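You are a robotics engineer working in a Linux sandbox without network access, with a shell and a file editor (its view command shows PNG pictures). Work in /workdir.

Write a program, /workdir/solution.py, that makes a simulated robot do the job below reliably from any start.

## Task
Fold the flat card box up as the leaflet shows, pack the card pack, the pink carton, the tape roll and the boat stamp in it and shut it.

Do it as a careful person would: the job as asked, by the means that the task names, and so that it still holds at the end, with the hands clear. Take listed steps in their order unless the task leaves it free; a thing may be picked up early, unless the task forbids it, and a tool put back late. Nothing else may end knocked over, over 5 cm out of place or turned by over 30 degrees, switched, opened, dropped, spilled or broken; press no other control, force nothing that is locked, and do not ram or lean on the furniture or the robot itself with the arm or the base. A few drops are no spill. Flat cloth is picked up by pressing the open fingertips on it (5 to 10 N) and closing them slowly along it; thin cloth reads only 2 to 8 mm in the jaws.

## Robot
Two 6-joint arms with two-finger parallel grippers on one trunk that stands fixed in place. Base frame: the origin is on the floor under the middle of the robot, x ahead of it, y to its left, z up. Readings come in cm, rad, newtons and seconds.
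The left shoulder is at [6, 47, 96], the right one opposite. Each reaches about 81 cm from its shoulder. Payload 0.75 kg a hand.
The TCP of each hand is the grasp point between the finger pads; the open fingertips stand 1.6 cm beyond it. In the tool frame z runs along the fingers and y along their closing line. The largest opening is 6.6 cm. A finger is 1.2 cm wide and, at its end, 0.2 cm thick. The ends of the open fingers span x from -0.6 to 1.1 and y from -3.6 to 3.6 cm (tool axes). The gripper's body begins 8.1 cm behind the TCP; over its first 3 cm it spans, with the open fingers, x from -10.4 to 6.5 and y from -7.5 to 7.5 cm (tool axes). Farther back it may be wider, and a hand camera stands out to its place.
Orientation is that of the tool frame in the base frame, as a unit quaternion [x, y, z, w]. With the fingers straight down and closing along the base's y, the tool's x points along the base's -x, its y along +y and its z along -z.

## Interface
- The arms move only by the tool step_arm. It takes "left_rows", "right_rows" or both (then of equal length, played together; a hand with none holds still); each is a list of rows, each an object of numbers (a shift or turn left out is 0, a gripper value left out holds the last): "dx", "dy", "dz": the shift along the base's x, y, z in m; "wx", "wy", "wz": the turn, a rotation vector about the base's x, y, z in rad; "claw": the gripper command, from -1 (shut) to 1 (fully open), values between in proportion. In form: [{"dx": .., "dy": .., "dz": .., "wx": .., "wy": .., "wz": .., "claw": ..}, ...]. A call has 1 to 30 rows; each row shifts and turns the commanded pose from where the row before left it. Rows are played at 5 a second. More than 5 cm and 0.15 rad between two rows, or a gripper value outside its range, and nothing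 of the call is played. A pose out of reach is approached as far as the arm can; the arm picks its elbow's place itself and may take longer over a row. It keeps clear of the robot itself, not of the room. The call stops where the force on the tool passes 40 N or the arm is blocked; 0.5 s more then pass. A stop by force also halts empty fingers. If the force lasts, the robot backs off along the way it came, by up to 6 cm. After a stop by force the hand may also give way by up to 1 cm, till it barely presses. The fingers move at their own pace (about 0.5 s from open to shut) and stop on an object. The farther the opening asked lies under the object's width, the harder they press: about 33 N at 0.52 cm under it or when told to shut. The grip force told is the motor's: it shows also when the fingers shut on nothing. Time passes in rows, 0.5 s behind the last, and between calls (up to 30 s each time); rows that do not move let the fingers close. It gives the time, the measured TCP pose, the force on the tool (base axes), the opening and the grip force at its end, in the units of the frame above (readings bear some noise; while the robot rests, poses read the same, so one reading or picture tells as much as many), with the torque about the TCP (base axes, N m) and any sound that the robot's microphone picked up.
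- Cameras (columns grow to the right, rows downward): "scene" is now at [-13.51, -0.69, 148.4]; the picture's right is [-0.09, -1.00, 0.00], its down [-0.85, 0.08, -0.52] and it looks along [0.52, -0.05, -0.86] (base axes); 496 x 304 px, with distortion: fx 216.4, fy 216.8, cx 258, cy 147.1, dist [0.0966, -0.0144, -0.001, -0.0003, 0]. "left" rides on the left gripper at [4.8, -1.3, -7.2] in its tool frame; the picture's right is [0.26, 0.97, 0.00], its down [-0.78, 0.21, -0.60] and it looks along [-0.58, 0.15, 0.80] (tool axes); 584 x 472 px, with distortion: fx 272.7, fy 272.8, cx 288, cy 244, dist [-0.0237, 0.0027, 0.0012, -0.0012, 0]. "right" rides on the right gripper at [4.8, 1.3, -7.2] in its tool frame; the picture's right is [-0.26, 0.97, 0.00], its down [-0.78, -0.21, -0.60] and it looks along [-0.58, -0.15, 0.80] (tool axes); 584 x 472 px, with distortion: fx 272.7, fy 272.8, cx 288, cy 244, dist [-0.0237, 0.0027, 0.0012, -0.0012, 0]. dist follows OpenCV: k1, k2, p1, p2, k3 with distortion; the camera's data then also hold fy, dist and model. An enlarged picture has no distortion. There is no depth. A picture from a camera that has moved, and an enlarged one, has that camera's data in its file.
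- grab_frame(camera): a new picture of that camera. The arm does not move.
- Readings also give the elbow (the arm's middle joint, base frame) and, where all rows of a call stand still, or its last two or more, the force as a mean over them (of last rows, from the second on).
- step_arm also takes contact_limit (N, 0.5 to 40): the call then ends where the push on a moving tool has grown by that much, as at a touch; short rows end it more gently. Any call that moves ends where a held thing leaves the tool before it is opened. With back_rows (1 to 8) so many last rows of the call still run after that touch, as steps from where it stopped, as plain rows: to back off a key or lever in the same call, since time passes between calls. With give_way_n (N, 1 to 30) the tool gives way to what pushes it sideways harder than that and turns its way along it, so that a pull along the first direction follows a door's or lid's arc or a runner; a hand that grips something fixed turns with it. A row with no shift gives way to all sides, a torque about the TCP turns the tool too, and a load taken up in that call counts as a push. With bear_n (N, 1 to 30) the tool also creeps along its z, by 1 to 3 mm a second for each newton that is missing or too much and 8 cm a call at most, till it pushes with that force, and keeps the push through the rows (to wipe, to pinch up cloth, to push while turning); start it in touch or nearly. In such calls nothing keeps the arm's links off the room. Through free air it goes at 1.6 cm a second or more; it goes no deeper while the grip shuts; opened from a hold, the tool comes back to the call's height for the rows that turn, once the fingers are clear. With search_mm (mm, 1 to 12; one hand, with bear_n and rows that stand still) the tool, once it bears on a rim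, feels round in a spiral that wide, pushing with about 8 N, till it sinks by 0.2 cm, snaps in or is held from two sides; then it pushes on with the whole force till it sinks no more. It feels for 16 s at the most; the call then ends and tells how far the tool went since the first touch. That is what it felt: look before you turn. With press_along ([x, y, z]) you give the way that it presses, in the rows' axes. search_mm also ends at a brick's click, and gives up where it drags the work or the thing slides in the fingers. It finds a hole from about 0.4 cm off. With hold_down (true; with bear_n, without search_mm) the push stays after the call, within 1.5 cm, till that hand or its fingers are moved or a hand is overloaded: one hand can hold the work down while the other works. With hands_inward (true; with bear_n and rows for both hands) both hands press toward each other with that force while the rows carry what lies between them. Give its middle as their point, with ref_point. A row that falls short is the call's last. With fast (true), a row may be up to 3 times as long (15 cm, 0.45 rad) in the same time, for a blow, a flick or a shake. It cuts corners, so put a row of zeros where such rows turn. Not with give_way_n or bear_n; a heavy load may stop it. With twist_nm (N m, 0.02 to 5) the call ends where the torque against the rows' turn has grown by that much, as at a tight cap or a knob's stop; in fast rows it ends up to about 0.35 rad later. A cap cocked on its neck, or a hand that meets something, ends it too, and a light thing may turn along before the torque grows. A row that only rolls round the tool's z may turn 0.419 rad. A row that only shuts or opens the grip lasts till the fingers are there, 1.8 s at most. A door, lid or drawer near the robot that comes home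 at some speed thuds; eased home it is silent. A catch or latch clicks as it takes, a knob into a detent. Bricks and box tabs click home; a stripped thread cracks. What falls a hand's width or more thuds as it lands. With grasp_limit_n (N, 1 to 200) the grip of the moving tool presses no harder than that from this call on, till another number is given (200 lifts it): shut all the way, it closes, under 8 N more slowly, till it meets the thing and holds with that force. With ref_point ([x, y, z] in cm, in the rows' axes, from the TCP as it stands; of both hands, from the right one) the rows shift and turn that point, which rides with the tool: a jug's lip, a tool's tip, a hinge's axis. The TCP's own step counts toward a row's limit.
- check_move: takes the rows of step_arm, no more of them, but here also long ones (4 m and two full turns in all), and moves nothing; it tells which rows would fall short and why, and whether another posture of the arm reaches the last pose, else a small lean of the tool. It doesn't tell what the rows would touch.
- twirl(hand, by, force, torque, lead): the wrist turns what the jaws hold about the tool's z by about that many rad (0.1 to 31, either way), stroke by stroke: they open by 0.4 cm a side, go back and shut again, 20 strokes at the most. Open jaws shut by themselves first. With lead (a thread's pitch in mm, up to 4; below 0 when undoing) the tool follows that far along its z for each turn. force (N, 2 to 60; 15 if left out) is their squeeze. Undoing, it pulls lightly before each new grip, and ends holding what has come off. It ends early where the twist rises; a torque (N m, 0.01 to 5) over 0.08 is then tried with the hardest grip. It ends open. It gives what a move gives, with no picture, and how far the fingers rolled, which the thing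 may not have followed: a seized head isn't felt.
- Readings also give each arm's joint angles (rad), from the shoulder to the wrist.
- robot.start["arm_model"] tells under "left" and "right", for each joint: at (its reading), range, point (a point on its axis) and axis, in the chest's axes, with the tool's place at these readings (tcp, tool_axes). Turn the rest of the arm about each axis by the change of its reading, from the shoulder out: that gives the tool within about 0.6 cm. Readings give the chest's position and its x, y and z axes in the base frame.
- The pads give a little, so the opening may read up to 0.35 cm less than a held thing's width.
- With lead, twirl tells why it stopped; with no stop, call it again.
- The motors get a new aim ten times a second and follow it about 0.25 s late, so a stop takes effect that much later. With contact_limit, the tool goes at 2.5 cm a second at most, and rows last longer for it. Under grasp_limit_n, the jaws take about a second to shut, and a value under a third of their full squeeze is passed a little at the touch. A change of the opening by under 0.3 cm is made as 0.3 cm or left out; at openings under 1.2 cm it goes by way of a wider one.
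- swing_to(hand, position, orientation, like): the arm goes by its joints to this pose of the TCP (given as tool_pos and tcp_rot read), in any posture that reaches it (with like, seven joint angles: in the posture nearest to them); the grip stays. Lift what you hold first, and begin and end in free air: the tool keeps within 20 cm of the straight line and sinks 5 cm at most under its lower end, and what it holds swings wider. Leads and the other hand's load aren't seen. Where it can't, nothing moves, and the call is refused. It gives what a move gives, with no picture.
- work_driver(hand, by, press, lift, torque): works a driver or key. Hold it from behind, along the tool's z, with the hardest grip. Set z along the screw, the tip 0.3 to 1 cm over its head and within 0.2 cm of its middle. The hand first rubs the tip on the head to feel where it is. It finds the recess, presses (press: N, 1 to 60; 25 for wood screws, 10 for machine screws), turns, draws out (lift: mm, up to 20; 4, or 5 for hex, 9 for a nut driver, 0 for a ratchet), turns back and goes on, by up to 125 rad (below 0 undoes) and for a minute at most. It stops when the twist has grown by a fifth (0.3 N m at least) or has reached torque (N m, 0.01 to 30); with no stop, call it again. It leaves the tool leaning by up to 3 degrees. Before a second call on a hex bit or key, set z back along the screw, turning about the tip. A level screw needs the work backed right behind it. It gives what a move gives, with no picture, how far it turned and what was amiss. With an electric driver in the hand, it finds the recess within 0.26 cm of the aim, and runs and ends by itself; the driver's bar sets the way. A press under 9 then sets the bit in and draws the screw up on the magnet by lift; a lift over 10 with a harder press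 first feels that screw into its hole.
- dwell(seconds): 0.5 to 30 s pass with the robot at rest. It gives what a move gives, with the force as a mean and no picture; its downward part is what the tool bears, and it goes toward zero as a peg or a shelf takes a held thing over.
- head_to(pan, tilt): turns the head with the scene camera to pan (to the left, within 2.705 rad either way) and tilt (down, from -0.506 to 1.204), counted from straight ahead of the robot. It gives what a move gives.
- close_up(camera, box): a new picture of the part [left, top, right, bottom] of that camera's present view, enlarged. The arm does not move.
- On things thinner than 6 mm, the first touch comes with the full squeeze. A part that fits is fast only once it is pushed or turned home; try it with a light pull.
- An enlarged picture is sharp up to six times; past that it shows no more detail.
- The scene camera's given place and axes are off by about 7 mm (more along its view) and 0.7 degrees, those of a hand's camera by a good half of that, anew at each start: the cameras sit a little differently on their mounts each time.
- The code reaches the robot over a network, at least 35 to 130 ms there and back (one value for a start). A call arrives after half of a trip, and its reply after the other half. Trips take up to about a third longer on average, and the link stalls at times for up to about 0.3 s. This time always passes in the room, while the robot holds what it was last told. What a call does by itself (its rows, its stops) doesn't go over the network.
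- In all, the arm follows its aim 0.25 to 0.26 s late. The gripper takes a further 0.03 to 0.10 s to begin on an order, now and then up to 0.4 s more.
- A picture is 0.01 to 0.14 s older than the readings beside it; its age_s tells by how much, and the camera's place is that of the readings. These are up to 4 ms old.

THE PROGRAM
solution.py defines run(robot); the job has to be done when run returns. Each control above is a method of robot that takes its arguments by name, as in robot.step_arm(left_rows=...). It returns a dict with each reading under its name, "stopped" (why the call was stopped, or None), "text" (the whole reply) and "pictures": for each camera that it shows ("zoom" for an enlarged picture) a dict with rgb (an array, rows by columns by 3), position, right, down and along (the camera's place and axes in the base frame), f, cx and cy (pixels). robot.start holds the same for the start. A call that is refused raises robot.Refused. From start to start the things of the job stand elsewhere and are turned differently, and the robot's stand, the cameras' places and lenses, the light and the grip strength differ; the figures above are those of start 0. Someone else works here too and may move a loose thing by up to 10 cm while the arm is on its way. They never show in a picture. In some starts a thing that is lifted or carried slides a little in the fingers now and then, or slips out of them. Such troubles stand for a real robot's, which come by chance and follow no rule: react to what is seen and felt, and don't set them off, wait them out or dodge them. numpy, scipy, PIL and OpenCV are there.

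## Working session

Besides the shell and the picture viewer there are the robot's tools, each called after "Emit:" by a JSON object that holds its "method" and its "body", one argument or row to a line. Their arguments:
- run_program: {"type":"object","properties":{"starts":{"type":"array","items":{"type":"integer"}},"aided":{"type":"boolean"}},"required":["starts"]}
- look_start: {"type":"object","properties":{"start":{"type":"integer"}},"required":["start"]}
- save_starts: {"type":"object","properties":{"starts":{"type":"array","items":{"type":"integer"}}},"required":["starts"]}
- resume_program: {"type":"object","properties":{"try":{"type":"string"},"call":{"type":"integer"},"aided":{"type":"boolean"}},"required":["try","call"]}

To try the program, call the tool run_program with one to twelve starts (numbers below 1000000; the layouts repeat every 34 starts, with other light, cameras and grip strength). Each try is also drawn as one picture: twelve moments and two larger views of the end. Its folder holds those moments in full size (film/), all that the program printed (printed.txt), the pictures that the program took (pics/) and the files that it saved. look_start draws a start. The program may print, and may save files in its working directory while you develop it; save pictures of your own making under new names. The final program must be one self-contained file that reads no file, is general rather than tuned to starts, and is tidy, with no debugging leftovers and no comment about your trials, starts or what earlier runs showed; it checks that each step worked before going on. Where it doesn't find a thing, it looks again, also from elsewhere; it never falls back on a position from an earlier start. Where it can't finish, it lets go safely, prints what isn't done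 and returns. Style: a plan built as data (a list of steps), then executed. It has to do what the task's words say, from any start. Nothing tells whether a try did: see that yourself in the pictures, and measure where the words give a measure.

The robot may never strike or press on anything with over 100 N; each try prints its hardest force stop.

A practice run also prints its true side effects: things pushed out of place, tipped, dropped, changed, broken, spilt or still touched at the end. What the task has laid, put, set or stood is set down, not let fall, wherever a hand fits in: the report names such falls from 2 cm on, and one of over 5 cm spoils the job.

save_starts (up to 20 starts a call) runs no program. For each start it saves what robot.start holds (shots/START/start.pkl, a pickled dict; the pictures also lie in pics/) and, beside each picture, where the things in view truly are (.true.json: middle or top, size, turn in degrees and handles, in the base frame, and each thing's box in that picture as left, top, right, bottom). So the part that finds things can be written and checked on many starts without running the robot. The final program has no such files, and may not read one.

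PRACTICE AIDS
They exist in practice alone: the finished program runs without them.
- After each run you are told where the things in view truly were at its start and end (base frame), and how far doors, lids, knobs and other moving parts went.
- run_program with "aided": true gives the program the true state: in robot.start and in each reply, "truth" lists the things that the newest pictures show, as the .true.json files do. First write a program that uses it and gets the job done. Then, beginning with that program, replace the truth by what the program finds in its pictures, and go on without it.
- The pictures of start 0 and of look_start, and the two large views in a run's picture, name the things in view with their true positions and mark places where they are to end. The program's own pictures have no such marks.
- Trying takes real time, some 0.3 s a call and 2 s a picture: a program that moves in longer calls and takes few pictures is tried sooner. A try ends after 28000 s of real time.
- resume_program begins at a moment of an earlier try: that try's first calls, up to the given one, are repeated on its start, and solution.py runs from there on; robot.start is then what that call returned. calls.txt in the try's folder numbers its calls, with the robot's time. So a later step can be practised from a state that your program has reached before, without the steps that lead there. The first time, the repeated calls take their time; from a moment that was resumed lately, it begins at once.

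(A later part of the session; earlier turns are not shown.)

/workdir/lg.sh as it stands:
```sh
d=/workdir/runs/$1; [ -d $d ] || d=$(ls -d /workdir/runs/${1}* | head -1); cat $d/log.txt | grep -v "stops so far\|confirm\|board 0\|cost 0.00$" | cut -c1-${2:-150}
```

```bash
cd /workdir; cat dev/core.py dev/moves.py
```

```text
from collections import namedtuple
from contextlib import suppress

import cv2
import numpy as np
from scipy.spatial.distance import cdist
from scipy.spatial.transform import Rotation

UP = np.array([0.0, 0.0, 1.0])
TABLE = 74.0                # height of the table top
DECK_X, DECK_Z = 17.5, 82.5  # front edge and top of the robot's own deck
TIP = 1.6                   # the fingertips stand this far beyond the TCP
OPEN = 6.6
STILL = [{"dx": 0.0}]
NOWHERE = np.array([[0.0, 0.0, 500.0]])


class Trouble(Exception):
    """A step could not be done as planned."""


def unit(v):
    v = np.asarray(v, float)
    return v / np.linalg.norm(v)


def turn(vector):
    return cv2.Rodrigues(np.asarray(vector, float))[0]


def rotvec(R):
    return Rotation.from_matrix(R).as_rotvec()


def about(axis, degrees):
    return turn(unit(axis) * np.radians(degrees))


def heading(degrees):
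    return np.array([np.cos(np.radians(degrees)), np.sin(np.radians(degrees)), 0])


def wrapped(degrees, period=360):
    return (degrees + period / 2) % period - period / 2


def cross(a, b):
    return np.array([a[1] * b[2] - a[2] * b[1], a[2] * b[0] - a[0] * b[2], a[0] * b[1] - a[1] * b[0]])


def frame(z, y):
    """Tool axes with the fingers along z and the closing line as near to y as may be."""
    z = unit(z)
    y = unit(np.asarray(y, float) - z * np.dot(y, z))
    return np.stack([cross(y, z), y, z], 1)


class Arm:
    """Closed-form kinematics, elbow up and wrist bent one way only.

    Joints: heading, upper arm's elevation, elbow bend, forearm roll, wrist bend, tool roll.
    `errors` holds the joints' offsets, then the shift and the tilt of the arm's foot.
    """
    LOW = np.array([-3.0, 0.165, 0.12, -3.0, 0.2, -3.0])
    HIGH = np.array([3.0, 2.9, 2.85, 3.0, 2.15, 3.0])
    STIFFNESS = np.array([250, 250, 280, 150, 200, 150])    # N m per rad

    def __init__(self, shoulder, lengths, errors=np.zeros(11)):
        self.upper, self.fore, self.hand = lengths
        self.offsets, self.shoulder, self.foot = errors[:6], shoulder + errors[6:9], turn(np.r_[errors[9:11], 0])

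    @staticmethod
    def axes(heading, elevation):
        c, s, ce, se = np.cos(heading), np.sin(heading), np.cos(elevation), np.sin(elevation)
        return np.array([[ce * c, ce * s, se], [-s, c, 0], [-se * c, -se * s, ce]])

    def joints(self, p, R):
        _, y, z = R.T @ self.foot
        a, b, w = self.upper, self.fore, (p - self.shoulder) @ self.foot - z * self.hand
        d, heading, slope = np.linalg.norm(w), np.arctan2(w[1], w[0]), np.arctan2(w[2], np.hypot(w[0], w[1]))
        up, down = np.arccos(np.clip([(a * a + d * d - b * b) / (2 * a * d), (b * b + d * d - a * a) / (2 * b * d)], -1, 1))
        f, s, n = self.axes(heading, slope - down)
        roll, bend = np.arctan2(z @ s, -z @ n), np.arccos(min(1.0, z @ f))
        pin = s * np.cos(roll) + n * np.sin(roll)
        return np.array([heading, slope + up, up + down, roll, bend, np.arctan2(cross(pin, y) @ z, pin @ y)]) - self.offsets

    def links(self, q):
        """Elbow, wrist, TCP and tool axes."""
        q = q + self.offsets
        elbow = self.shoulder + self.upper * self.foot @ self.axes(q[0], q[1])[0]
        f, s, n = self.axes(q[0], q[1] - q[2]) @ self.foot.T
        z = np.cos(q[4]) * f + np.sin(q[4]) * (s * np.sin(q[3]) - n * np.cos(q[3]))
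        pin = s * np.cos(q[3]) + n * np.sin(q[3])
        y = pin * np.cos(q[5]) + cross(z, pin) * np.sin(q[5])
        wrist = elbow + self.fore * f
        return elbow, wrist, wrist + self.hand * z, np.array([cross(y, z), y, z]).T

    def pose(self, q):
        return self.links(q)[2:]

    def give(self, q, force):
        """How far (cm) the command has to lie beyond the fingertips for them to push with this force (N)."""
        def tips(q):
            p, R = self.pose(q)
            return p + TIP * R[:, 2]
        J = np.array([(tips(q + d) - tips(q)) / 0.1 for d in np.eye(6) * 1e-3]).T
        return 100 * J @ (J.T @ force / self.STIFFNESS)

    def reined(self, pose):
        """The pose, drawn level toward the shoulder if it would stretch the arm too far."""
        p, R, width = pose
        w = p - R[:, 2] * self.hand - self.shoulder
        beyond = np.hypot(*w[:2]) - np.sqrt(max(0, (self.upper + self.fore - 1.0) ** 2 - w[2] ** 2))
        return p - max(0, beyond) * unit(w * (1, 1, 0)), R, width

    def slack(self, q):
        return min((q - self.LOW).min(), (self.HIGH - q).min())

    def balls(self, q, width):
        """Spheres (x, y, z, radius) round the gripper and forearm; the first two are the fingertips."""
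        elbow, wrist, p, R = self.links(q)
        half = width / 2
        tool = np.array([(0, s * (half + y), z, r) for y, z, r in
                         ((0.3, 0.8, 0.6), (0.7, -1.2, 1.0), (1.2, -3.6, 1.6), (1.1, -6.3, 1.8)) for s in (-1, 1)]
                        + [(-0.3, y, -9.4, 2.3) for y in (-5.6, -2.8, 0, 2.8, 5.6)]
                        + [(-5, 0, -11, 2.2), (-8.3, 0, -10.6, 2.9), (5, 0, -8.3, 1.9), (6, 0, -11, 2.3),
                           (0, 0, -13, 3), (0, 0, -17, 3)])
        tool[:, :3] = p + tool[:, :3] @ R.T
        return np.vstack([tool] + [np.r_[wrist + (elbow - wrist) * t, 3.5] for t in np.linspace(0, 1, 6)])


def between(way, step, swing):
    """Poses along straight legs through the waypoints (position, axes, opening)."""
    for (p, R, w), (goal, G, w1) in zip(way, way[1:]):
        shift, spin = goal - p, rotvec(G @ R.T)
        n = int(max(1, np.ceil(np.linalg.norm(shift) / step), np.ceil(np.linalg.norm(spin) / swing)))
        for t in np.arange(1, n + 1) / n:
            yield p + shift * t, turn(spin * t) @ R, w + (w1 - w) * t


class Hand:
    """One arm with its gripper.

    `motors` is the arm as it is read and commanded, `arm` as it truly stands.
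    Commands lead the wanted pose by the joints' friction and sag, and by `push` against a resistance.
    """

    def __init__(self, bot, side, model):
        self.bot, self.side = bot, side
        points = np.vstack([model["point"][1::2], model["tcp"]]) + bot.last["chest position"]
        self.build = points[0], np.linalg.norm(np.diff(points, axis=0), axis=1)
        self.motors = self.arm = Arm(*self.build)
        self.errors = np.zeros(17)
        self.sag = np.radians([0, 0.9, -0.5, 0, 0, 0])
        self.band = np.radians([0.15, 0.7, 0.35, 0.2, 0.25, 0.2])
        self.doubt = np.array([np.diag(np.radians([0.3, band]) ** 2) for band in (0.1, 0.25, 0.15, 0.1, 0.1, 0.1)])
        self.restart()
        self.learnt_at = self.q

    def correct(self, errors):
        """Take these errors of the arm (11) and of its camera's mount (6) into account from now on."""
        self.errors, self.arm = errors, Arm(*self.build, errors)
        self.aim = (*self.pose, self.aim[2])

    def restart(self):
        """Go on from the measured pose after a call that has moved the command by itself."""
        self.aim, self.play, self.push, self.lost = (*self.pose, self.opening), np.zeros(6), np.zeros(6), True
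        self.command = self.motors.pose(self.q + self.sag)

    def resume(self):
        """Take the measured pose for the commanded one, so that the next move makes up for what is missing."""
        self.aim, self.lost = (*self.pose, self.aim[2]), True
        self.command = self.motors.pose(self.q + self.sag + self.band * self.play + self.push)

    @property
    def reading(self):
        last = self.bot.last
        return np.array(last[self.side + "_tool_pos"], float), Rotation.from_quat(last[self.side + "_tcp_rot"]).as_matrix()

    @property
    def q(self):
        return self.motors.joints(*self.reading)

    @property
    def pose(self):
        return self.arm.pose(self.q)

    @property
    def balls(self):
        return self.arm.balls(self.q, self.opening)

    @property
    def opening(self):
        return self.bot.last[self.side + "_gripper_width"]

    @property
    def grip(self):
        return self.bot.last[self.side + "_finger_force"]

    @property
    def force(self):
        return np.array(self.bot.last[self.side + "_force"], float)

    def rows(self, poses):
        """The rows that lead through these poses; the hand takes it that they will be played."""
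        q, (c, C), play, rows = self.arm.joints(*self.aim[:2]), self.command, self.play, []
        for p, R, width in poses:
            goal = self.arm.joints(p, R)
            if self.arm.slack(goal) < min(0, self.arm.slack(q)) - 0.05 or np.abs(goal - q).max() > 1.0:
                raise Trouble(f"the {self.side} arm can't get to {np.round(p)}")
            play, q = np.clip(play + (goal - q) / 0.002, -1, 1), goal
            a, A = self.motors.pose(q + self.band * play + self.sag + self.push)
            d = np.r_[(a - c) / 100, rotvec(A @ C.T)]
            n = int(np.ceil(max(np.linalg.norm(d[:3]) / 0.049, np.linalg.norm(d[3:]) / 0.147, 1e-6)))
            row = dict(zip(("dx", "dy", "dz", "wx", "wy", "wz"), map(float, d / n)))
            rows += [dict(row, claw=float(np.clip(2 * width / OPEN - 1, -1, 1)))] * n
            c, C = a, A
        self.command, self.aim, self.play = (c, C), (p, R, width), play
        return rows

    def play_rows(self, poses, free):
        if free:
            self.push = np.zeros(6)
        rows = self.rows(poses)
        for i in range(0, len(rows), 30):
            stopped = self.bot.step({self: rows[i:i + 30]})
            if stopped:
                return stopped
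        if free:
            self.learn()
        return None

    def learn(self):
        """Update sag and friction band of each joint from where a move through free air has ended."""
        q = self.q
        if self.lost or np.abs(self.motors.joints(*self.command) - q).max() > 0.1:
            self.command, self.lost = self.motors.pose(q + self.sag + self.band * self.play), False
        self.doubt[:, 0, 0] += np.radians(0.05 + 1.0 * np.abs(q - self.learnt_at).max()) ** 2
        h = np.c_[np.ones(6), self.play]
        gain = np.einsum("jab,jb->ja", self.doubt, h)
        gain /= (gain * h).sum(1, keepdims=True) + np.radians(0.12) ** 2
        lead = self.motors.joints(*self.command) - q
        self.band = np.clip(self.band + gain[:, 1] * (lead - self.sag - self.band * self.play), 0, np.radians(1.3))
        self.sag = lead - self.band * self.play
        self.doubt -= np.einsum("ja,jb,jbc->jac", gain, h, self.doubt)
        self.aim, self.learnt_at = (*self.pose, self.aim[2]), q

    def move(self, way, step=3.0, swing=0.11, free=False):
        """Straight legs through the waypoints; returns why it was stopped, if it was."""
        return self.play_rows(between([self.aim] + list(way), step, swing), free)


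class Bot:
    """The robot, and what it has found out about the room."""

    def __init__(self, robot, models):
        self.robot, self.last, self.clicks = robot, robot.start, 0
        self.hands = self.left, self.right = [Hand(self, side, models[side]) for side in ("left", "right")]
        self.wide, self.scene_shift, self.scene_turn = None, np.zeros(3), np.eye(3)
        self.inward, self.edge, self.things = UP, 0.0, NOWHERE
        self.box = self.board = self.board_home = None
        self.done = set()

    def other(self, hand):
        return self.left if hand is self.right else self.right

    def call(self, name, **arguments):
        reply = getattr(self.robot, name)(**arguments)
        if "left_tool_pos" in reply:
            self.last = reply
        self.clicks += reply.get("text", "").count("click")
        return reply

    def step(self, rows, **options):
        """Play each hand's rows together; returns why they were cut short, if they were."""
        count = max(map(len, rows.values()))
        reply = self.call("step_arm", **{hand.side + "_rows": part + STILL * (count - len(part)) for hand, part in rows.items()}, **options)
        stopped = reply["stopped"] or next((key for key in reply if "out of reach" in key), None)
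        if stopped or options:
            for hand in rows:
                hand.restart()
        return stopped


# ---------------------------------------------------------------- plain moves

PARK = {"left": np.array([29.0, 37.0, 96.0]), "right": np.array([28.0, -33.0, 96.0])}
WORK = np.array([35.0, 5.0, TABLE])      # the middle of the place where both hands reach


def natural(hand, point, spin=0.0, more=0.0):
    """Tool axes that lean toward the shoulder only as far as the reach needs, and so many degrees more."""
    back = (hand.arm.shoulder - point) * (1, 1, 0)
    lean = np.clip((np.linalg.norm(back) - 55) * 2.6 + more, 0, 45)
    return leaning(about(UP, spin) @ cross(back, UP), unit(back) * lean)


def park(bot):
    """Both hands go out of the scene camera's way and turn their own cameras to the work; the higher one first, if it can."""
    def go(hand):
        place = PARK[hand.side]
        away = unit((place - WORK) * (1, 1, 0))
        if np.linalg.norm(hand.pose[0] - place) > 3:
            travel(hand, (place, leaning(cross(away, UP), away * 36), OPEN), bot.box)

    lower, higher = sorted(bot.hands, key=lambda hand: hand.pose[0][2])
    with suppress(Trouble):
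        go(higher)
    go(lower)
    go(higher)


def lead(hand, way, step=0.8, free=False):
    """Follow the poses; where the opening changes much, the hand waits for its fingers."""
    poses, width = [], hand.aim[2]
    for pose in way:
        poses += [pose] * (3 if abs(pose[2] - width) > 1.4 else 1)
        width = pose[2]
    if hand.move(poses, step, 0.08, free):
        raise Trouble(f"the {hand.side} hand was stopped")


def seize(hand, way):
    """Follow the poses, the last of which shuts the jaws on card."""
    lead(hand, way)
    if not 0.1 < hand.opening < 1.3:
        raise Trouble(f"the card isn't in the {hand.side} hand's jaws")


def nudge(hand, pose, rows=1):
    """Go to a pose while the jaws work on card, which may slip in them or keep the arm from going all the way."""
    for _ in range(3):
        stopped = hand.move([pose] * (3 if abs(pose[2] - hand.aim[2]) > 1.4 else rows), 0.9, 0.08)
        if not stopped:
            break
        if "held thing" not in stopped and "out of reach" not in stopped:
            raise Trouble(f"the {hand.side} hand was stopped")


def knead(hand, way, rows=2):
    """Follow the poses one by one, each from where the hand has truly got to."""
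    for pose in way:
        nudge(hand, pose, rows)
        hand.resume()


def urge(hand, way, most=0.07, near=0.45):
    """Follow the poses against a resistance: the command runs ahead by what the hand falls short."""
    for pose in way:
        for _ in range(3):
            nudge(hand, pose)
            hand.push = np.clip(hand.push + 0.8 * (hand.arm.joints(*pose[:2]) - hand.q), -most, most)
            if np.linalg.norm(hand.pose[0] - pose[0]) < near:
                break


def ease(hand):
    """Take the push out of the command."""
    hand.push, hand.aim = np.zeros(6), (*hand.pose, hand.aim[2])


def settle(hand, pose):
    for _ in range(4):
        lead(hand, [pose], 1.0, True)
        if np.linalg.norm(hand.pose[0] - pose[0]) < 0.15:
            break


def hover(hand, pose, box, height=6.0):
    travel(hand, hand.arm.reined(shifted(pose, UP * height)), box)


def alight(hand, pose):
    lead(hand, [shifted(pose, UP * 2)], 3.0, True)
    settle(hand, pose)


def bear(hand, newtons, direction=-UP, rows=10, **options):
    """Creep on till the fingertips push that hard in this direction."""
    beyond = hand.arm.give(hand.q, direction * (newtons + 3))
    hand.bot.step({hand: STILL * rows}, bear_n=newtons, press_along=unit(beyond).tolist(), **options)
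    hand.command = (hand.command[0] + beyond, hand.command[1])


def pin(hand, pose, newtons=14):
    """From above the pose, set the fingertips down and keep them pushing."""
    alight(hand, shifted(pose, UP * 0.6))
    bear(hand, newtons, hold_down=True)


def rise(hand, by=7.0, way=None):
    """Draw the hand off; card that has been caught on a finger may slip from it."""
    p, R = hand.pose
    way = unit(UP - R[:, 2]) if way is None else way
    poses = [(p + way * d, R, hand.aim[2]) for d in (0.1, 0.5, 1.2)] + [hand.arm.reined((p + way * by, R, hand.aim[2]))]
    if hand.move(poses, 3.0, 0.08, True):
        lead(hand, poses[-1:], 3.0, True)


def draw(bot, ways, newtons):
    """The hands bear on what lies under them and draw it over the table along their ways."""
    for hand, way in ways.items():
        alight(hand, shifted(way[0], UP * 0.6))

    def play(rows):
        if bot.step(rows, bear_n=newtons, press_along=[0, 0, -1]):
            raise Trouble("the hands were stopped")

    play(dict.fromkeys(ways, STILL * 8))
    offs = {hand: hand.pose[0] - way[0][0] for hand, way in ways.items()}
    for first in (1, -1):
        play({hand: hand.rows([shifted(pose, offs[hand]) for pose in way[first:]]) for hand, way in ways.items()})
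    for hand in ways:
        rise(hand)


def let_go(bot):
    """Whatever the hands are at: open them a little and draw them up and back, gripping ones first."""
    for hand in sorted(bot.hands, key=lambda hand: -hand.opening):
        p, R = hand.pose
        if p[2] < TABLE + 21:
            ease(hand)
            width, way = min(OPEN, hand.opening + 3), unit(UP - 2 * R[:, 2])
            for pose in [(p, R, width)] * 2 + [(p + way, R, width)] + [hand.arm.reined((p + way * d, R, width)) for d in (4, 8)]:
                with suppress(Trouble):
                    hand.move([pose, pose], 1.5)
```

```bash
cd /workdir; cat dev/looks.py dev/spot.py dev/plan.py dev/dbg.py
```

```text
# ---------------------------------------------------------------- looking

HEAD_POSES = [(0.12, 0.97), (0.5, 0.9), (-0.3, 0.9), (0.12, 0.7)]
SEEN = 0.5                  # a fit of the box counts from this agreement on


def scene(bot, points=None, margin=0.0):
    """The scene camera's view with the arms left out; enlarged, if points are given, to these and a margin (cm)."""
    if points is None:
        picture = bot.call("grab_frame", camera="scene")["pictures"]["scene"]
    else:
        pixels, size = bot.wide.project(points), np.array(bot.wide.clear.shape[::-1])
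        margin *= bot.wide.f / np.linalg.norm(points.mean(0) - bot.wide.position)
        corners = np.clip(pixels.min(0) - margin, 0, size - 30), np.clip(pixels.max(0) + margin, 30, size)
        picture = bot.call("close_up", camera="scene", box=[int(c) for c in np.concatenate(corners)])["pictures"]["zoom"]
    view = View(picture)
    view.position, view.axes = view.position + bot.scene_shift, bot.scene_turn @ view.axes
    for hand in bot.hands:
        view.hide_spheres(hand.balls)
    if points is None:
        bot.wide = view
    return view


def hide_box(view, box):
    for name in PANELS:
        R, t = box.place(name)
        view.hide(PANELS[name][3] @ R.T + t, int(1.2 * view.f / np.linalg.norm(box.middle - view.position)) + 1)
    return view


def note_room(bot):
    """Note the table's edge and all that is not the box."""
    view = hide_box(scene(bot), bot.box)
    if not bot.board_home:
        bot.inward, bot.edge = table_edge(view)
    bot.things = clutter(view, bot.inward, bot.edge)


def find_blank(bot):
    for pan, tilt in HEAD_POSES:
        bot.call("head_to", pan=pan, tilt=tilt)
        bot.scene_shift, bot.scene_turn = np.zeros(3), np.eye(3)
        box = search_box(scene(bot), Box(WORK + UP * CARD / 2, np.eye(3)), 30, range(0, 360, 4))
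        view = scene(bot, box.dots(), 5)
        box = refine([view], box, (), (12, 8, 5, 3, 3))
        log('   blank', box.middle, box.yaw, agreement([view], box))  # dbg
        if agreement([view], box) > 0.45:
            return box
    raise Trouble("the flat box is nowhere to be seen")


def survey(bot):
    """Find the blank, and learn from pictures of it how the arms and the cameras truly stand."""
    park(bot)
    first = bot.box = find_blank(bot)
    note_room(bot)
    shots = []
    for hand in bot.hands:
        for pose in viewpoints(hand, first, 8):
            with suppress(Trouble):
                travel(hand, pose, first)
                shots.append(Shot(hand))
        park(bot)
    view = scene(bot, first.dots(), 5)
    box, agreeing = fit_hands(bot.hands, shots, first)
    keep_data('shots', [(s.hand.side, s.picture, s.reading, s.opening, s.other) for s in shots], first)  # dbg
    if agreeing < 5 or agreement([view], first) < 0.45:
        raise Trouble("the pictures of the flat box don't agree")
    position, axes = view.position, view.axes
    fit_camera(view, box, (30, 20, 12, 6, 4, 3, 3), (0.9, 0.015))
    if agreement([view], box) < SEEN:
        raise Trouble("the scene camera doesn't bear the hands' cameras out")
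    bot.box, bot.scene_shift, bot.scene_turn = box, view.position - position, view.axes @ axes.T
    note_room(bot)
    bot.board_home = find_board(bot)


def views_of(bot, boxes, margin):
    return [scene(bot, np.vstack([box.dots() for box in boxes]), margin)] + [Shot(hand).view() for hand in bot.hands]


def look(bot, guesses, loose):
    """Find the box anew. The first guess is what is expected; the loose creases may have changed."""
    if bot.clicks >= 2 and "front wall" not in loose:
        guesses, loose = [guess.folded(ROLLED) for guess in guesses], [name for name in loose if name not in ROLLED]
    if not attempt(bot, park):
        park(bot)
    starts = guesses
    for margin in (3, 8, 12, 12):
        views = views_of(bot, starts, margin)
        box = fit_box(views, starts, loose)
        note_look(bot, views, starts, loose, box)  # dbg
        if agreement(views, box) <= SEEN:
            wide = scene(bot)
            starts = [search_box(wide, guess, 18, range(-90, 91, 4)) for guess in guesses + [guesses[0].folded(box.angles)]]
        elif min(np.linalg.norm(box.middle - start.middle) for start in starts) > margin:
            starts = [guess.moved(box.middle, box.yaw) for guess in guesses] + [box]
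        else:
            bot.box = box.folded(ROLLED) if bot.clicks >= 2 and box.angles["front wall"] > 70 else box
            return
    raise Trouble("the box is not to be made out")


def glance(bot, guess):
    """The half-shut box as it shows past the hands that are at work on it."""
    views, loose = views_of(bot, [guess], 3), ("back wall", "lid", "lid flap")
    box = fit_box(views, [guess], loose)
    note_look(bot, views, [guess], loose, box)  # dbg
    if agreement(views, box) < 0.42 or np.linalg.norm(box.middle - guess.middle) > 2:
        raise Trouble("the box has moved")
    if box.angles["back wall"] < 76 or not 142 < box.angles["back wall"] + box.angles["lid"] < 166:
        raise Trouble("the lid isn't half shut")
    return box


def confirm(bot):
    """With the hands on their way: is the box still where it was seen?"""
    views = views_of(bot, [bot.box], 3)
    log('   confirm %.2f' % agreement(views, bot.box))  # dbg
    if agreement(views, bot.box) < 0.42:
        raise Trouble("the box has moved")


def find_board(bot):
    view = hide_box(scene(bot), bot.box)
    if bot.board:
        score, board = search_board(view, bot.board.foot, 22, bot.board.yaw + np.arange(-44, 45, 2))
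    else:
        score, board = search_board(view, WORK + (15, -10, 0), 30, np.arange(0, 180, 2))
    log('   board %.2f' % score, board.foot, board.yaw)  # dbg
    if score < 0.2:
        raise Trouble("the board with the goods is not to be seen")
    bot.board = board
    return board


def find_good(bot, name):
    """Look for a thing on and about the board, then about the box, then from above with the hands' cameras."""
    park(bot)
    board, best = find_board(bot), (-np.inf,)
    for hand, around in [(None, board.foot), (None, bot.box.middle), (bot.right, board.foot), (bot.left, bot.box.middle)]:
        if hand:
            above = np.r_[around[:2], TABLE + 20] + 8 * unit((hand.arm.shoulder - around) * (1, 1, 0))
            travel(hand, (above, natural(hand, above), OPEN), bot.box)
        view = Shot(hand).view() if hand else scene(bot, around[None], 23)
        best = max(best, search_good(view, name, around, 20, board), key=lambda found: found[0])
        note_good(bot, view, *best)  # dbg
        if best[0] > 0.78:
            return best[1]
    if best[0] < 0.6:
        raise Trouble(f"the {name} is nowhere to be seen")
    return best[1]


def seen_again(hand, good):
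    """A thing as it shows now, with the hand above it, near where it is thought to be."""
    views = Shot(hand).view(5), scene(hand.bot, good.foot[None], 8)
    sightings = [sighted(view, good) for view in views]
    for view, (score, seen) in zip(views, sightings): note_good(hand.bot, view, score, seen)  # dbg
    score, seen = max(sightings, key=lambda sighting: sighting[0])
    if score < 0.55 or np.abs(seen.foot - good.foot).max() > 1.3:
        raise Trouble(f"the {good.name} isn't where it should be")
    return seen


# ---------------------------------------------------------------- finding the goods by their prints

def oval(u, v, a, b):
    return [(u + a * np.cos(t), v + b * np.sin(t)) for t in np.arange(0, 2 * np.pi, 0.2)]


def patch(u, v):
    return oblong(u - 0.2, u + 0.2, v - 0.16, v + 0.16)


# the upper faces, as outlines in cm with their colours in parts of the table's grey
PRINTS = {
    "tape roll": [(oval(0, 0, 2, 2), (0.5, 1.2, 1.2)), (oval(0, 0, 1.3, 1.3), (0.8, 0.62, 0.42))],
    "pink carton": [(oblong(-2, 2, -2, 2), (1.9, 1.2, 1.4)), (oval(0, 0.15, 1.27, 1.27), (1.9, 1.55, 1.35))]
                   + [(patch(u, v), (0.7, 0.5, 0.5)) for u, v in ((-0.37, 1.3), (-1.02, -0.78), (1.02, -0.78))],
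    "card pack": [(oblong(-3.5, 3.5, -2.5, 2.5), (2.0, 1.95, 1.9)), (oblong(-3.15, 3.15, 0.6, 2.15), (1.75, 1.75, 1.75)),
                  (oblong(-3.15, 3.15, -0.3, 0.6), (1.37, 1.34, 1.16)), (oblong(-3.15, 3.15, -2.15, -0.3), (1.07, 1.06, 0.7)),
                  (oval(0.75, -1.4, 2.2, 0.42), (1.35, 1.44, 1.5)), (oblong(-3.0, -1.3, -1.7, -0.4), (0.6, 0.6, 0.45))],
    "boat stamp": [(oblong(-1.8, 1.8, -1.4, 1.4), (1.8, 1.5, 1.15)), (oblong(-1.25, 1.25, -1.1, -0.45), (1.35, 1.09, 0.8)),
                   (oblong(-0.7, 0.7, -0.72, -0.33), (0.55, 0.5, 0.45)), (oblong(-0.04, 0.04, -0.33, 0.95), (1.0, 0.85, 0.7))],
}


WOOD = np.array([1.75, 1.4, 1.0], np.float32)


def tint(colours):
    """Colours on a scale on which more light only adds a constant, and wood is neutral."""
    return np.log((colours + 0.2) / (WOOD + 0.2)).astype(np.float32)


def painted(name, yaw, step):
    """A thing's upper face as a picture from above, its mean brightness taken off, and the weight of each pixel."""
    fine, half = 0.04, int(np.hypot(*GOODS[name][0][:2]) / 2 / step) + 2
    size = int(round((2 * half + 1) * step / fine))
    image = np.zeros((size, size, 4), np.float32)
    for outline, colour in PRINTS[name]:
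        corners = np.array(outline) @ about(UP, yaw)[:2, :2].T
        cv2.fillPoly(image, [np.int32(np.round((corners[:, ::-1] / fine + (size - 1) / 2) * 16))], (*colour, 1), shift=4)
    image = cv2.resize(cv2.GaussianBlur(image, (0, 0), 0.1 / fine), (2 * half + 1,) * 2, interpolation=cv2.INTER_AREA)
    face, weight = tint(image[..., :3] / np.maximum(image[..., 3:], 0.01)), np.clip(image[..., 3] * 4 - 3, 0, 1)
    weight /= weight.sum()
    return face - (face.mean(2) * weight).sum(), weight


def match_print(view, name, top, half, step, yaws):
    """How well (up to 1), where and at which yaw a thing's print shows in the level square about `top`."""
    cells = grid(top, half + 4.5, step, top[2])
    footprint = step * view.f / np.linalg.norm(top - view.position)
    image = tint(pick(cv2.GaussianBlur(view.rgb, (0, 0), 0.4 * footprint), view.project(cells)) / view.table)
    planes = np.dstack([image.mean(2), (image ** 2).sum(2), ~open_to(view, cells)]).astype(np.float32)
    outside, best = np.abs(cells - top).max(2) > half, (-np.inf,)
    for yaw in yaws:
        face, weight = painted(name, yaw, step)
        mean, square, hidden = cv2.split(cv2.filter2D(planes, -1, weight))
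        shared = sum(cv2.filter2D(image[..., c], -1, face[..., c] * weight) for c in range(3))
        scores = 2 * shared / (square - 3 * mean ** 2 + ((face ** 2).sum(2) * weight).sum()) - hidden / 2 - 9 * outside
        cell = np.unravel_index(scores.argmax(), scores.shape)
        best = max(best, (scores[cell], cells[cell], yaw), key=lambda found: found[0])
    return best


def sighted(view, good, half=1.5, turns=range(-12, 13, 3)):
    """A thing's exact place near where it is thought to be, and how well it shows there."""
    rise = UP * good.size[2]
    score, top, yaw = match_print(view, good.name, good.foot + rise, half, 0.08, good.yaw + np.array(turns if "roll" not in good.name else [0]))
    return score, Good(good.name, top - rise, yaw)


def search_good(view, name, around, half, board):
    """Look for a thing over a wide square; it lies on the board or on the table."""
    height = GOODS[name][0][2]
    _, top, yaw = match_print(view, name, np.r_[around[:2], TABLE + BOARD + height], half, 0.2, range(0, 1 if "roll" in name else 360, 12))
    if np.any(np.abs((top - board.foot) @ about(UP, board.yaw))[:2] > np.array(board.size[:2]) / 2):
        top += (top - view.position) * BOARD / (view.position - top)[2]
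    return sighted(view, Good(name, top - UP * height, yaw), 0.8)


def search_board(view, around, half, yaws):
    cells = grid(around, half + 15, 0.25, TABLE + BOARD * 0.6)
    evidence = np.clip(3 * pick(view.warm, view.project(cells)) - 1.5, -1, 1) * open_to(view, cells)
    length, width, _ = GOODS_BOARD
    corners = np.c_[oblong(-length / 2, length / 2, -width / 2, width / 2), np.zeros(4)]
    score, middle, yaw = best_place(evidence, cells, lambda yaw: [corners @ about(UP, yaw).T], yaws, half)
    return score, Good("board", np.r_[middle[:2], TABLE], yaw)


# ---------------------------------------------------------------- choosing and reaching poses

CHOSE = []  # dbg
FINGERS = 8                 # the first spheres of an arm are those of its fingers


def leaning(closing, lean=(0, 0, 0)):
    """Tool axes: fingers down, then the wrist leant along `lean`, whose length is in degrees."""
    R, degrees = frame(-UP, closing), np.linalg.norm(lean)
    return about(cross(UP, lean), degrees) @ R if degrees > 1e-6 else R


def at(point, R, width=0.0, finger=0):
    """The pose that has the fingertips' middle, or with finger = 1 or -1 that fingertip, at the point."""
    return point - R @ (0, finger * width / 2, TIP), R, width


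def shifted(pose, shift):
    return pose[0] + shift, pose[1], pose[2]


def gap_to_dots(balls, dots):
    return cdist(balls[:, :3], dots).min(1) - balls[:, 3]


def crowding(balls, others):
    gaps = cdist(balls[:, :3], others[:, :3]) - balls[:, 3:] - others[:, 3]
    return max(0.0, 1 - (gaps.min() - 1.0) / 3.0)


class Keep:
    """Points of the box to keep off: all of them with the gripper's body, those that stand up with the fingers too.

    The fingers may touch the panels named in `worked`.
    """

    def __init__(self, boxes, worked=(), goods=()):
        self.body = np.vstack([box.dots() for box in boxes if box] + [NOWHERE])
        rest = np.vstack([box.dots([name]) for box in boxes if box for name in PANELS if name not in worked] + [NOWHERE])
        self.fingers = np.vstack([rest[rest[:, 2] > TABLE + 2.2]] + [good.dots() for good in goods])


def off_deck(balls):
    return (np.hypot(np.maximum(0, balls[:, 0] - DECK_X), np.maximum(0, balls[:, 2] - DECK_Z)) - balls[:, 3]).min()


def strain(hand, pose, keep, aloft=False):
    """How cramped a pose is (0 is free, 1 touches the room, the box or a joint's end), and the arm's spheres."""
    bot = hand.bot
    q = hand.arm.joints(*pose[:2])
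    balls = hand.arm.balls(q, pose[2])
    z, r, deck = balls[:, 2], balls[:, 3], off_deck(balls) - 1.0
    if deck < 5:
        deck = min(deck, off_deck(hand.motors.balls(q, pose[2])) - 1.9)   # the robot's own guard goes by the motors
    body = slice(0 if aloft else FINGERS, None)
    beside = np.maximum(0, bot.edge - balls[:, :3] @ bot.inward)
    gaps = [(hand.arm.slack(q), 0.3),
            (deck, 1.6),
            ((np.hypot(beside, np.maximum(0, z - TABLE)) - r)[body].min() - 0.3, 1.5),
            ((beside - r)[z < TABLE - 0.2].min(initial=9), 1.2),
            (gap_to_dots(balls[body], bot.things).min() - 0.5, 2.0),
            (gap_to_dots(balls[body], keep.body).min(), 1.5),
            (gap_to_dots(balls[:FINGERS], keep.fingers).min(), 1.2)]
    hand.why = int(np.argmax([1 - gap / wanted for gap, wanted in gaps]))  # dbg
    return max(max(0.0, 1 - gap / wanted) for gap, wanted in gaps), balls


def rate(hand, make, settings, keep):
    """The workable settings of a stroke, best first: (cost, setting, spheres swept).

    `settings` holds pairs of an extra cost and the arguments with which `make` gives the stroke's poses.
    """
    rated = []
    why = [0] * 8  # dbg
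    for extra, setting in settings:
        worst, swept, q0 = 0.0, [], None
        for pose in make(*setting):
            q = hand.arm.joints(*pose[:2])
            cramped, balls = strain(hand, pose, keep)
            worst, q0 = max(worst, cramped, 0 if q0 is None else np.abs(q - q0).max() - 1.2), q
            swept.append(balls)
            if worst >= 1:
                why[hand.why if cramped >= 1 else 7] += 1  # dbg
                break
        else:
            rated.append((extra + worst ** 2, setting, np.vstack(swept)))
    if not rated: CHOSE[:] = 'none fits', hand.side, why  # dbg
    return sorted(rated, key=lambda r: r[0])


def best_pair(firsts, seconds):
    """The least cost, and the settings for it, at which two hands can work and keep apart."""
    best, least = None, np.inf
    for a in firsts:
        for b in seconds:
            if a[0] + b[0] >= least:
                break
            crowded = crowding(a[2], b[2])
            if crowded < 1 and a[0] + b[0] + crowded ** 2 < least:
                best, least = (a[1], b[1]), a[0] + b[0] + crowded ** 2
                parts = (a[0], b[0], crowded)  # dbg
    if best is None:
        raise Trouble("there is no room for the hands")
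    CHOSE[:] = np.array(parts), best  # dbg
    return least, *best


def choose(hand, make, settings, keep):
    """The best setting of a stroke while the other hand stays where it is."""
    return best_pair(rate(hand, make, settings, keep), [(0, None, hand.bot.other(hand).balls)])[1]


def travel(hand, goal, box):
    """Through free air to the goal, by the shortest of a few routes that keeps clear."""
    arm, width = hand.arm, goal[2]
    q0, q1 = arm.joints(*hand.aim[:2]), arm.joints(*goal[:2])

    def raised(q, by):
        return q + by * np.array([0, 1, -0.3 * (q[2] > 0.6), 0, 0, 0])

    def drawn_in(q):
        return np.r_[q[0], 1.7, 2.0, 0, 1.25, (q0[5] + q1[5]) / 2]

    routes = [[]] + [[raised(q0, by), raised(q1, by)] for by in (0.1, 0.2, 0.35)]
    routes += [[raised(q0, by), drawn_in(q0), drawn_in(q1), raised(q1, by)] for by in (0.1, 0.3)]
    if abs(q1[0] - q0[0]) > 0.9:
        routes = routes[-2:]
    best, least = None, np.inf
    others, keep = hand.bot.other(hand).balls, Keep([box])

    def cramped(pose):
        own, balls = strain(hand, pose, keep, aloft=True)
        return max(own, crowding(balls, others))

    floor = max(0.3, *(cramped((*arm.pose(q), width)) for q in (q0, q1)))
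    for route in routes:
        stops, poses = [q0] + route + [q1], []
        for a, b in zip(stops, stops[1:]):
            n = int(max(1, np.abs(b - a) @ [1, 0.7, 0.7, 0.7, 0.7, 0.7] / 0.13, abs(b[0] - a[0]) / 0.07))
            poses += [(*arm.pose(a + (b - a) * t), width) for t in np.arange(1, n + 1) / n]
        worst = max(map(cramped, poses))
        if worst < least:
            best, least = poses, worst
        if worst <= floor + 0.1:
            break
    if least > max(1.0, floor + 0.1):
        raise Trouble(f"the {hand.side} hand finds no free way")
    if hand.play_rows(best, True):
        raise Trouble(f"the {hand.side} hand met something on its way")


def leeway(bot, box):
    """How far (cm) the box is from the deck, from the other things, and from tipping off the table."""
    dots = box.dots()
    raised = dots[dots[:, 2] > TABLE + 2.6]
    return min(raised[:, 0].min(initial=99) - DECK_X - 0.3, cdist(dots[:, :2], bot.things[:, :2]).min() - 0.8,
               box.middle @ bot.inward - bot.edge - 4)


def fitted_in(bot, box, most=9):
    """The box shifted as little as will give it room."""
    shifts = sorted((np.array([x, y, 0.0]) for x in range(-5, 6) for y in range(-5, 8)), key=np.linalg.norm)
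    best, least = None, np.inf
    for shift in shifts:
        if np.linalg.norm(shift) >= min(least, most):
            break
        moved = Box(box.middle + shift, box.axes, box.angles)
        cost = np.linalg.norm(shift) + 8 * max(0, 1.0 - leeway(bot, moved))
        if cost < least:
            best, least = moved, cost
    return best


def passage(bot, box, middle, yaw):
    """States of the box on a clear way over the table to that place."""
    spin = wrapped(yaw - box.yaw)
    count = int(max(abs(spin) / 12, np.linalg.norm(middle - box.middle) / 4)) + 1
    return [box] + [fitted_in(bot, box.moved(box.middle + (middle - box.middle) * t, box.yaw + spin * t))
                    for t in np.arange(1, count + 1) / count]


import pickle, time, traceback
np.set_printoptions(precision=2, suppress=True, linewidth=200, legacy='1.25')
LOG=open('log.txt','w'); DATA=[]; TRUTH={}; FRESH=set(); T0=time.time(); VERBOSE=[0]; SPENT={}
def log(*a): print(*a,file=LOG,flush=True)
def note(r):
    if r.get('truth'): FRESH.clear()
    for t in r.get('truth') or []: n=t['name'].replace('flat card box ',''); TRUTH[n]=t; FRESH.add(n)
_call=Bot.call; Bot.n=0
def call(self,name,**k):
    t=time.time(); r=_call(self,name,**k); note(r); self.n+=1; u=SPENT.setdefault(name,[0,0]); u[0]+=1; u[1]+=time.time()-t
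    if r.get('stopped'): log('   STOP',self.n,r['stopped'][:90])
    for k_ in r:
        if 'allow' not in k_ and 'so far' not in k_ and 'heard' not in k_ and not k_.startswith(('left_','right_','chest','head','time','pict','text','truth','stopped')) and name=='step_arm': log('   KEY',self.n,k_[:40],str(r[k_])[:110])
    for line in r.get('text','').split('\n'):
        if 'heard' in line: log('   SOUND',self.n,line[:100])
    if name=='step_arm':
        DATA.append(dict(tag='move',n=self.n,truth=dict(TRUTH),stop=r.get('stopped'),hands={h.side:dict(aim=h.aim,pose=h.pose,w=h.opening,grip=h.grip,force=h.force) for h in self.hands if h.side+'_rows' in k},box=self.box and (self.box.middle,self.box.axes,self.box.angles)))
    return r
Bot.call=call
SHORT={k:''.join(w[0] for w in k.split()) for k in CREASES}; SHORT['lid']='lid'; SHORT['lid flap']='flap'
def pack_view(v): return dict(rgb=v.rgb.astype(np.uint8),clear=v.clear.copy(),f=v.f,centre=v.centre,position=v.position,axes=v.axes)
def keep_data(tag,data,box): DATA.append(dict(tag=tag,data=data,box=(box.middle,box.axes,box.angles),truth=dict(TRUTH)))
def state(b):
    return dict(errors=[h.errors for h in b.hands],sag=[h.sag for h in b.hands],band=[h.band for h in b.hands],build=[h.build for h in b.hands],
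        box=(b.box.middle,b.box.axes,b.box.angles),things=b.things,boards=[x and (x.foot,x.yaw) for x in (b.board,b.board_home)],
        plain={k:getattr(b,k) for k in ('scene_shift','scene_turn','inward','edge','clicks')},packed=sorted(b.done))
OFF=[None]
def note_look(b,views,guesses,loose,X):
    DATA.append(dict(tag='look',n=b.n,views=[pack_view(v) for v in views],guesses=[(g.middle,g.axes,g.angles) for g in guesses],loose=loose,box=(X.middle,X.axes,X.angles),truth=dict(TRUTH)))
    T=TRUTH.get('flat card box'); e=''
    if T: e='err %s %.0f'%(np.round((X.middle-T['centre'])[:2],1),wrapped(X.yaw-T['yaw']))+(' TILT %s'%T['tilt'] if T['tilt']>1 else '')
    ang=' '.join('%s:%d'%(SHORT[k],round(X.angles[k]))+('(%d)'%round(TRUTH[k]['now']) if k in TRUTH and abs(TRUTH[k]['now']-X.angles[k])>3.5 else '') for k in CREASES if k in loose or (k in TRUTH and abs(TRUTH[k]['now']-X.angles[k])>8))
    log('  look',b.n,'%.2f'%agreement(views,X),np.round(X.middle[:2],1),'%.0f'%X.yaw,e,ang)
def note_good(b,view,score,g):
    T=TRUTH.get(g.name); e='err %s %.0f'%(np.round(g.foot+UP*g.size[2]/2-T['centre'],1),wrapped(g.yaw-T['yaw'],90)) if T else ''
    log('   good',b.n,g.name,'%.2f'%score,np.round(g.foot,1),round(g.yaw),e)
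    if view: DATA.append(dict(tag='good',views=[pack_view(view)],truth=dict(TRUTH),name=g.name))
def shot(b):
    if VERBOSE[0]:
        v=scene(b,b.box.dots(),3); DATA.append(dict(tag='busy',n=b.n,views=[pack_view(v)],truth=dict(TRUTH)))
def work(b,step):
    for c in step.action(b,b.box,*step.arguments): log('   cost %.2f'%c,*(CHOSE if c else ()))
_perform=perform
def perform(b,step,*a):
    if "TRIES" in globals(): a=(TRIES,)
    if 'LAST' in globals() and not 'N' in vars(b) and PLAN.index(step)>LAST or b.last['time_s']>4200: raise Trouble('dev stop')
    DATA.append(dict(tag='state',n=b.n,step=PLAN.index(step),state=state(b))); _perform(b,step,*a)
_run=run
def resume(robot,S,first,last,N0):
    b=Bot(robot,MODEL); note(robot.start); b.n=b.N=N0
    for h,e,s,d,u in zip(b.hands,S['errors'],S['sag'],S['band'],S['build']):
        h.build=(np.array(u[0]),np.array(u[1])); h.motors=Arm(*h.build); h.sag,h.band=np.array(s),np.array(d); h.correct(np.array(e)); h.restart()
    b.box=Box(*S['box']); b.things=np.array(S['things']); b.board,b.board_home=[x and Good('board',*x) for x in S['boards']]; b.done=set(S['packed'])
    for k,v in S['plain'].items(): setattr(b,k,np.array(v) if isinstance(v,list) else v)
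    scene(b)
    if 'job' in globals(): return job(b)
    for step in PLAN[first:last]: perform(b,step)
def run(robot):
    try:
        if 'RESUME' in globals() and robot.start['time_s']>1: resume(robot,*RESUME[min(RESUME,key=lambda t:abs(t-robot.start['time_s']))])
        else: _run(robot)
    except Exception: log(traceback.format_exc()[-900:])
    finally:
        log('end',round(time.time()-T0),'cpu',round(time.process_time()),{k:(a,round(b)) for k,(a,b) in SPENT.items()}); pickle.dump(DATA,open('data.pkl','wb'))
MODEL={"left": {"point": [[6.0, 47.0, -4.81], [6.0, 47.0, 0.0], [6.0, 47.0, 0.0], [18.39, 34.64, 25.08], [32.44, 20.62, 22.64], [39.47, 13.61, 21.42], [39.38, 13.74, 10.95]], "tcp": [39.31, 13.86, 1.45]}, "right": {"point": [[6.0, -47.0, -4.8], [6.0, -47.0, 0.0], [6.0, -47.0, 0.0], [4.34, -45.46, 30.5], [18.59, -58.69, 25.8], [25.71, -65.31, 23.46], [25.54, -65.18, 12.98]], "tcp": [25.38, -65.07, 3.49]}}
```

```bash
cd /workdir; ls runs/083_start10; ./lg.sh 083_start10 170 | tail -60; cat runs/083_start10/printed.txt | tail -20
```

```text
calls.txt
data.pkl
film
film.png
log.txt
pics
printed.txt
solution.py
   good 1056 card pack 0.97 [59.5 -4.  74.9] 306 err [-0.1  0.   0. ] 1
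   good 1058 pink carton 0.92 [ 64.2 -11.7  74.9] 294 err [-0.1  0.   0. ] 0
   good 1060 tape roll 0.86 [51.1 -8.6 74.9] 0 err [-0.2 -0.1  0. ] -31
   good 1062 boat stamp 0.97 [ 55.5 -15.9  74.9] 312 err [-0.2 -0.1  0. ] 1
   drag [-7. -4.  0.] -0.0 [0.79 0.   0.  ] ((-3.5, 1.5, 6, -4, 0), None)
  look 1080 0.71 [38.3  4.6] -14 err [-0.3  0. ] 1 
STEP pack the card pack 1080
   good 1082 card pack 0.97 [53.7 -7.9 74.9] 303 err [-0.2 -0.   0. ] -1
   options [] 4.185950580259352
   drag [-3.24 -2.66  0.  ] 0.0 [0.03 0.   0.  ] ((0, 0, 3.2, 3, 0), None)
   good 1094 card pack 0.97 [ 49.7 -11.2  74.9] 300 err [-0.2  0.   0. ] -2
   options [(0.59, 'right', (90, -10, 1, 0))] -0.9573660077257458
   good 1098 card pack 0.94 [ 49.7 -11.1  74.9] 300 err [-0.2  0.1  0. ] -2
   good 1098 card pack 0.23 [48.6 -9.8 74.9] 306 err [-1.3  1.4  0. ] 4
   good 1118 card pack 0.96 [34.9  4.7 74.3] 346 err [-0.3  0.1 -0. ] -0
   good 1118 card pack 0.73 [34.8  4.6 74.3] 346 err [-0.4 -0.  -0. ] -0
  look 1123 0.70 [38.4  4.7] -14 err [-0.2  0.1] -0 
STEP pack the pink carton 1123
   good 1126 pink carton 0.92 [ 55.5 -17.8  74.9] 294 err [-0.2  0.   0. ] 1
   options [(0.6, 'right', (90, 30, 1, 0))] 0.01502930689537152
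   STOP 1127 stopped in row 17 (right hand): the arm was blocked; the commanded pose is now the measure
   KEY 1127 the right forearm leant on something, up 
  TROUBLE the right hand met something on its way
  look 1131 0.70 [38.3  4.7] -14 err [-0.3  0.1] -0 
STEP pack the pink carton 1131
   good 1133 pink carton 0.92 [ 55.5 -17.8  74.9] 294 err [-0.2  0.   0. ] 1
   options [(0.6, 'right', (90, 30, 1, 0))] 0.01502930689537152
   STOP 1134 stopped in row 17 (right hand): the arm was blocked; the commanded pose is now the measure
   KEY 1134 the right forearm leant on something, up 
  TROUBLE the right hand met something on its way
  look 1138 0.70 [38.3  4.7] -14 err [-0.3  0.1] -0 
STEP pack the pink carton 1138
   good 1140 pink carton 0.93 [ 55.5 -17.8  74.9] 294 err [-0.2  0.   0. ] 1
   options [(0.6, 'right', (90, 30, 1, 0))] 0.01502930689537152
   STOP 1141 stopped in row 17 (right hand): the arm was blocked; the commanded pose is now the measure
   KEY 1141 the right forearm leant on something, up 
  TROUBLE the right hand met something on its way
  look 1145 0.70 [38.3  4.7] -14 err [-0.3  0.1] -0 
STEP pack the pink carton 1145
   good 1147 pink carton 0.92 [ 55.5 -17.8  74.9] 294 err [-0.2  0.   0. ] 1
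   options [(0.6, 'right', (90, 30, 1, 0))] 0.01502930689537152
   STOP 1148 stopped in row 18 (right hand): the arm was blocked; the commanded pose is now the measure
   KEY 1148 the right forearm leant on something, up 
  TROUBLE the right hand met something on its way
  look 1152 0.70 [38.3  4.7] -14 err [-0.3  0.1] -0 
STEP pack the pink carton 1152
   good 1154 pink carton 0.92 [ 55.5 -17.8  74.9] 294 err [-0.2  0.   0. ] 1
   options [(0.6, 'right', (90, 30, 1, 0))] 0.01502930689537152
   STOP 1155 stopped in row 17 (right hand): the arm was blocked; the commanded pose is now the measure
   KEY 1155 the right forearm leant on something, up 
  TROUBLE the right hand met something on its way
  look 1159 0.69 [38.3  4.7] -14 err [-0.3  0.1] -0 
STEP pack the pink carton 1159
   good 1161 pink carton 0.92 [ 55.5 -17.8  74.9] 294 err [-0.2  0.   0. ] 1
   options [(0.6, 'right', (90, 30, 1, 0))] 0.01502930689537152
   STOP 1162 stopped in row 18 (right hand): the arm was blocked; the commanded pose is now the measure
   KEY 1162 the right forearm leant on something, up 
  TROUBLE the right hand met something on its way
  look 1166 0.70 [38.3  4.7] -14 err [-0.3  0.1] -0 
end 2079 cpu 162 {'step_arm': (855, 1635), 'head_to': (1, 1), 'grab_frame': (213, 196), 'close_up': (97, 59)}
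Letting go: the right hand was stopped.
Letting go: the right hand was stopped.
Letting go: the right hand met something on its way.
Letting go: the right hand met something on its way.
Letting go: the right hand met something on its way.
Letting go: the right hand met something on its way.
Letting go: the right hand met something on its way.
Letting go: the right hand met something on its way.
Letting go: the right hand met something on its way.
Letting go: the right hand met something on its way.
Letting go: the right hand met something on its way.
Letting go: the right hand met something on its way.
Letting go: the right hand met something on its way.
Stopped: it has failed again and again. Not done: pack the pink carton; pack the tape roll; pack the boat stamp; shut the lid; press the lid home; push the box off the board's place; put the board back
```

```bash
cd /workdir; ./lg.sh 083_start23 170 | tail -62
```

```text
STEP draw the board with the goods nearer 846
   good 850 card pack 0.98 [58.8 -1.2 74.9] 312 err [0.5 0.3 0. ] 0
   good 852 pink carton 0.94 [64.4 -8.3 74.9] 303 err [0.5 0.2 0. ] 2
   good 854 tape roll 0.85 [51.  -6.7 74.9] 0 err [0.4 0.2 0. ] -38
   good 856 boat stamp 0.96 [ 56.3 -13.5  74.9] 318 err [0.5 0.1 0. ] 0
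   drag [-9. -9.  0.] -0.0 [0.45 0.   0.  ] ((-3.5, -1.5, 6, 3, 0), None)
  look 875 0.69 [34.7  0.9] -11 err [0.4 0.2] 1 
STEP draw the board with the goods nearer 875
   good 879 card pack 0.97 [53.1 -7.1 74.9] 312 err [0.5 0.2 0. ] -1
   good 881 pink carton 0.95 [ 58.8 -14.1  74.9] 303 err [0.5 0.2 0. ] 1
   good 883 tape roll 0.86 [ 45.4 -12.7  74.9] 0 err [0.4 0.2 0. ] -39
   good 885 boat stamp 0.76 [ 48.6 -15.2  74.9] 117 err [-1.7 -0.2 -0.5] 2
   good 886 boat stamp 0.78 [ 48.6 -15.2  74.9] 117 err [-1.7 -0.2 -0.5] 2
   good 888 boat stamp 0.80 [ 49.2 -15.5  74.9] 117 err [-1.1 -0.5 -0.5] 2
   drag [-4. -3.  0.] -0.0 [0.69 0.   0.  ] ((0, 0, 6, 3, 0), None)
  look 902 0.68 [34.7  0.9] -11 err [0.4 0.2] 1 
STEP pack the card pack 902
   good 904 card pack 0.97 [49.6 -9.8 74.9] 312 err [0.5 0.3 0. ] 1
   options [(0.17, 'right', (90, 0, 1, 0))] -0.25282840486929103
   good 908 card pack 0.39 [49.9 -9.5 74.9] 309 err [0.5 0.2 0. ] 1
   good 908 card pack 0.34 [49.7 -9.4 74.9] 312 err [0.3 0.3 0. ] 4
  TROUBLE the card pack isn't where it should be
  look 918 0.68 [34.7  0.9] -12 err [0.4 0.2] 0 
STEP pack the card pack 918
   good 921 card pack 0.98 [49.9 -9.4 74.9] 309 err [0.5 0.2 0. ] 1
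   options [(0.24, 'right', (90, 0, 1, 0))] 0.24584927618394659
   good 925 card pack 0.22 [ 51.  -10.8  74.9] 321 err [ 1.1 -1.9  0. ] 19
   good 925 card pack 0.12 [50.1 -8.5 74.9] 303 err [0.2 0.4 0. ] 1
  TROUBLE the card pack isn't where it should be
  look 935 0.68 [34.7  0.9] -11 err [0.4 0.2] 1 
STEP pack the card pack 935
   good 938 card pack 0.98 [50.5 -8.6 74.9] 300 err [0.5 0.2 0. ] -1
   options [(0.43, 'right', (90, 10, 1, 0))] 1.2223520880230083
   good 942 card pack 0.07 [50.8 -8.1 74.9] 288 err [ 0.2 -0.1  0. ] -10
   good 942 card pack 0.24 [50.9 -7.9 74.9] 297 err [0.3 0.1 0. ] -1
  TROUBLE the card pack isn't where it should be
  look 952 0.67 [34.7  0.9] -11 err [0.4 0.2] 1 
STEP pack the card pack 952
   good 955 card pack 0.98 [51.1 -7.7 74.9] 297 err [0.5 0.2 0. ] 0
   options [(0.67, 'right', (90, 20, 1, 0))] 2.271850675579138
   good 959 card pack 0.08 [51.5 -7.1 74.9] 291 err [0.5 0.2 0. ] -2
   good 959 card pack 0.25 [51.4 -7.1 74.9] 294 err [0.4 0.2 0. ] 1
  TROUBLE the card pack isn't where it should be
  look 969 0.67 [34.7  0.9] -11 err [0.4 0.2] 1 
STEP pack the card pack 969
   good 972 card pack 0.97 [51.5 -7.  74.9] 294 err [0.4 0.2 0. ] 1
   options [(0.79, 'right', (90, 20, 1, 0))] 3.0582642314771533
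   drag [-2.3  -2.02  0.  ] 0.0 [0.03 0.   0.  ] ((0, 0, 3.2, 3, 0), None)
   good 987 card pack 0.98 [49.7 -8.8 74.9] 291 err [0.4 0.2 0. ] -1
   options [(0.22, 'right', (90, 10, 1, 0))] 0.5041672392960237
   good 991 card pack 0.22 [49.5 -9.1 74.9] 282 err [ 0.2 -0.1  0. ] -10
   good 991 card pack 0.17 [49.6 -8.7 74.9] 297 err [0.3 0.3 0. ] 5
  TROUBLE the card pack isn't where it should be
  look 1001 0.68 [34.7  0.9] -11 err [0.4 0.2] 1 
STEP pack the card pack 1001
   good 1004 card pack 0.98 [49.7 -8.8 74.9] 291 err [0.4 0.2 0. ] -1
   options [(0.22, 'right', (90, 10, 1, 0))] 0.5041672392960237
   good 1008 card pack 0.20 [50.1 -8.6 74.9] 288 err [0.5 0.1 0. ] -2
   good 1008 card pack 0.11 [50.  -8.2 74.9] 300 err [0.4 0.5 0. ] 10
  TROUBLE the card pack isn't where it should be
  look 1018 0.68 [34.7  0.9] -11 err [0.4 0.2] 1 
end 1925 cpu 138 {'step_arm': (738, 1520), 'head_to': (1, 1), 'grab_frame': (190, 181), 'close_up': (89, 55)}
```

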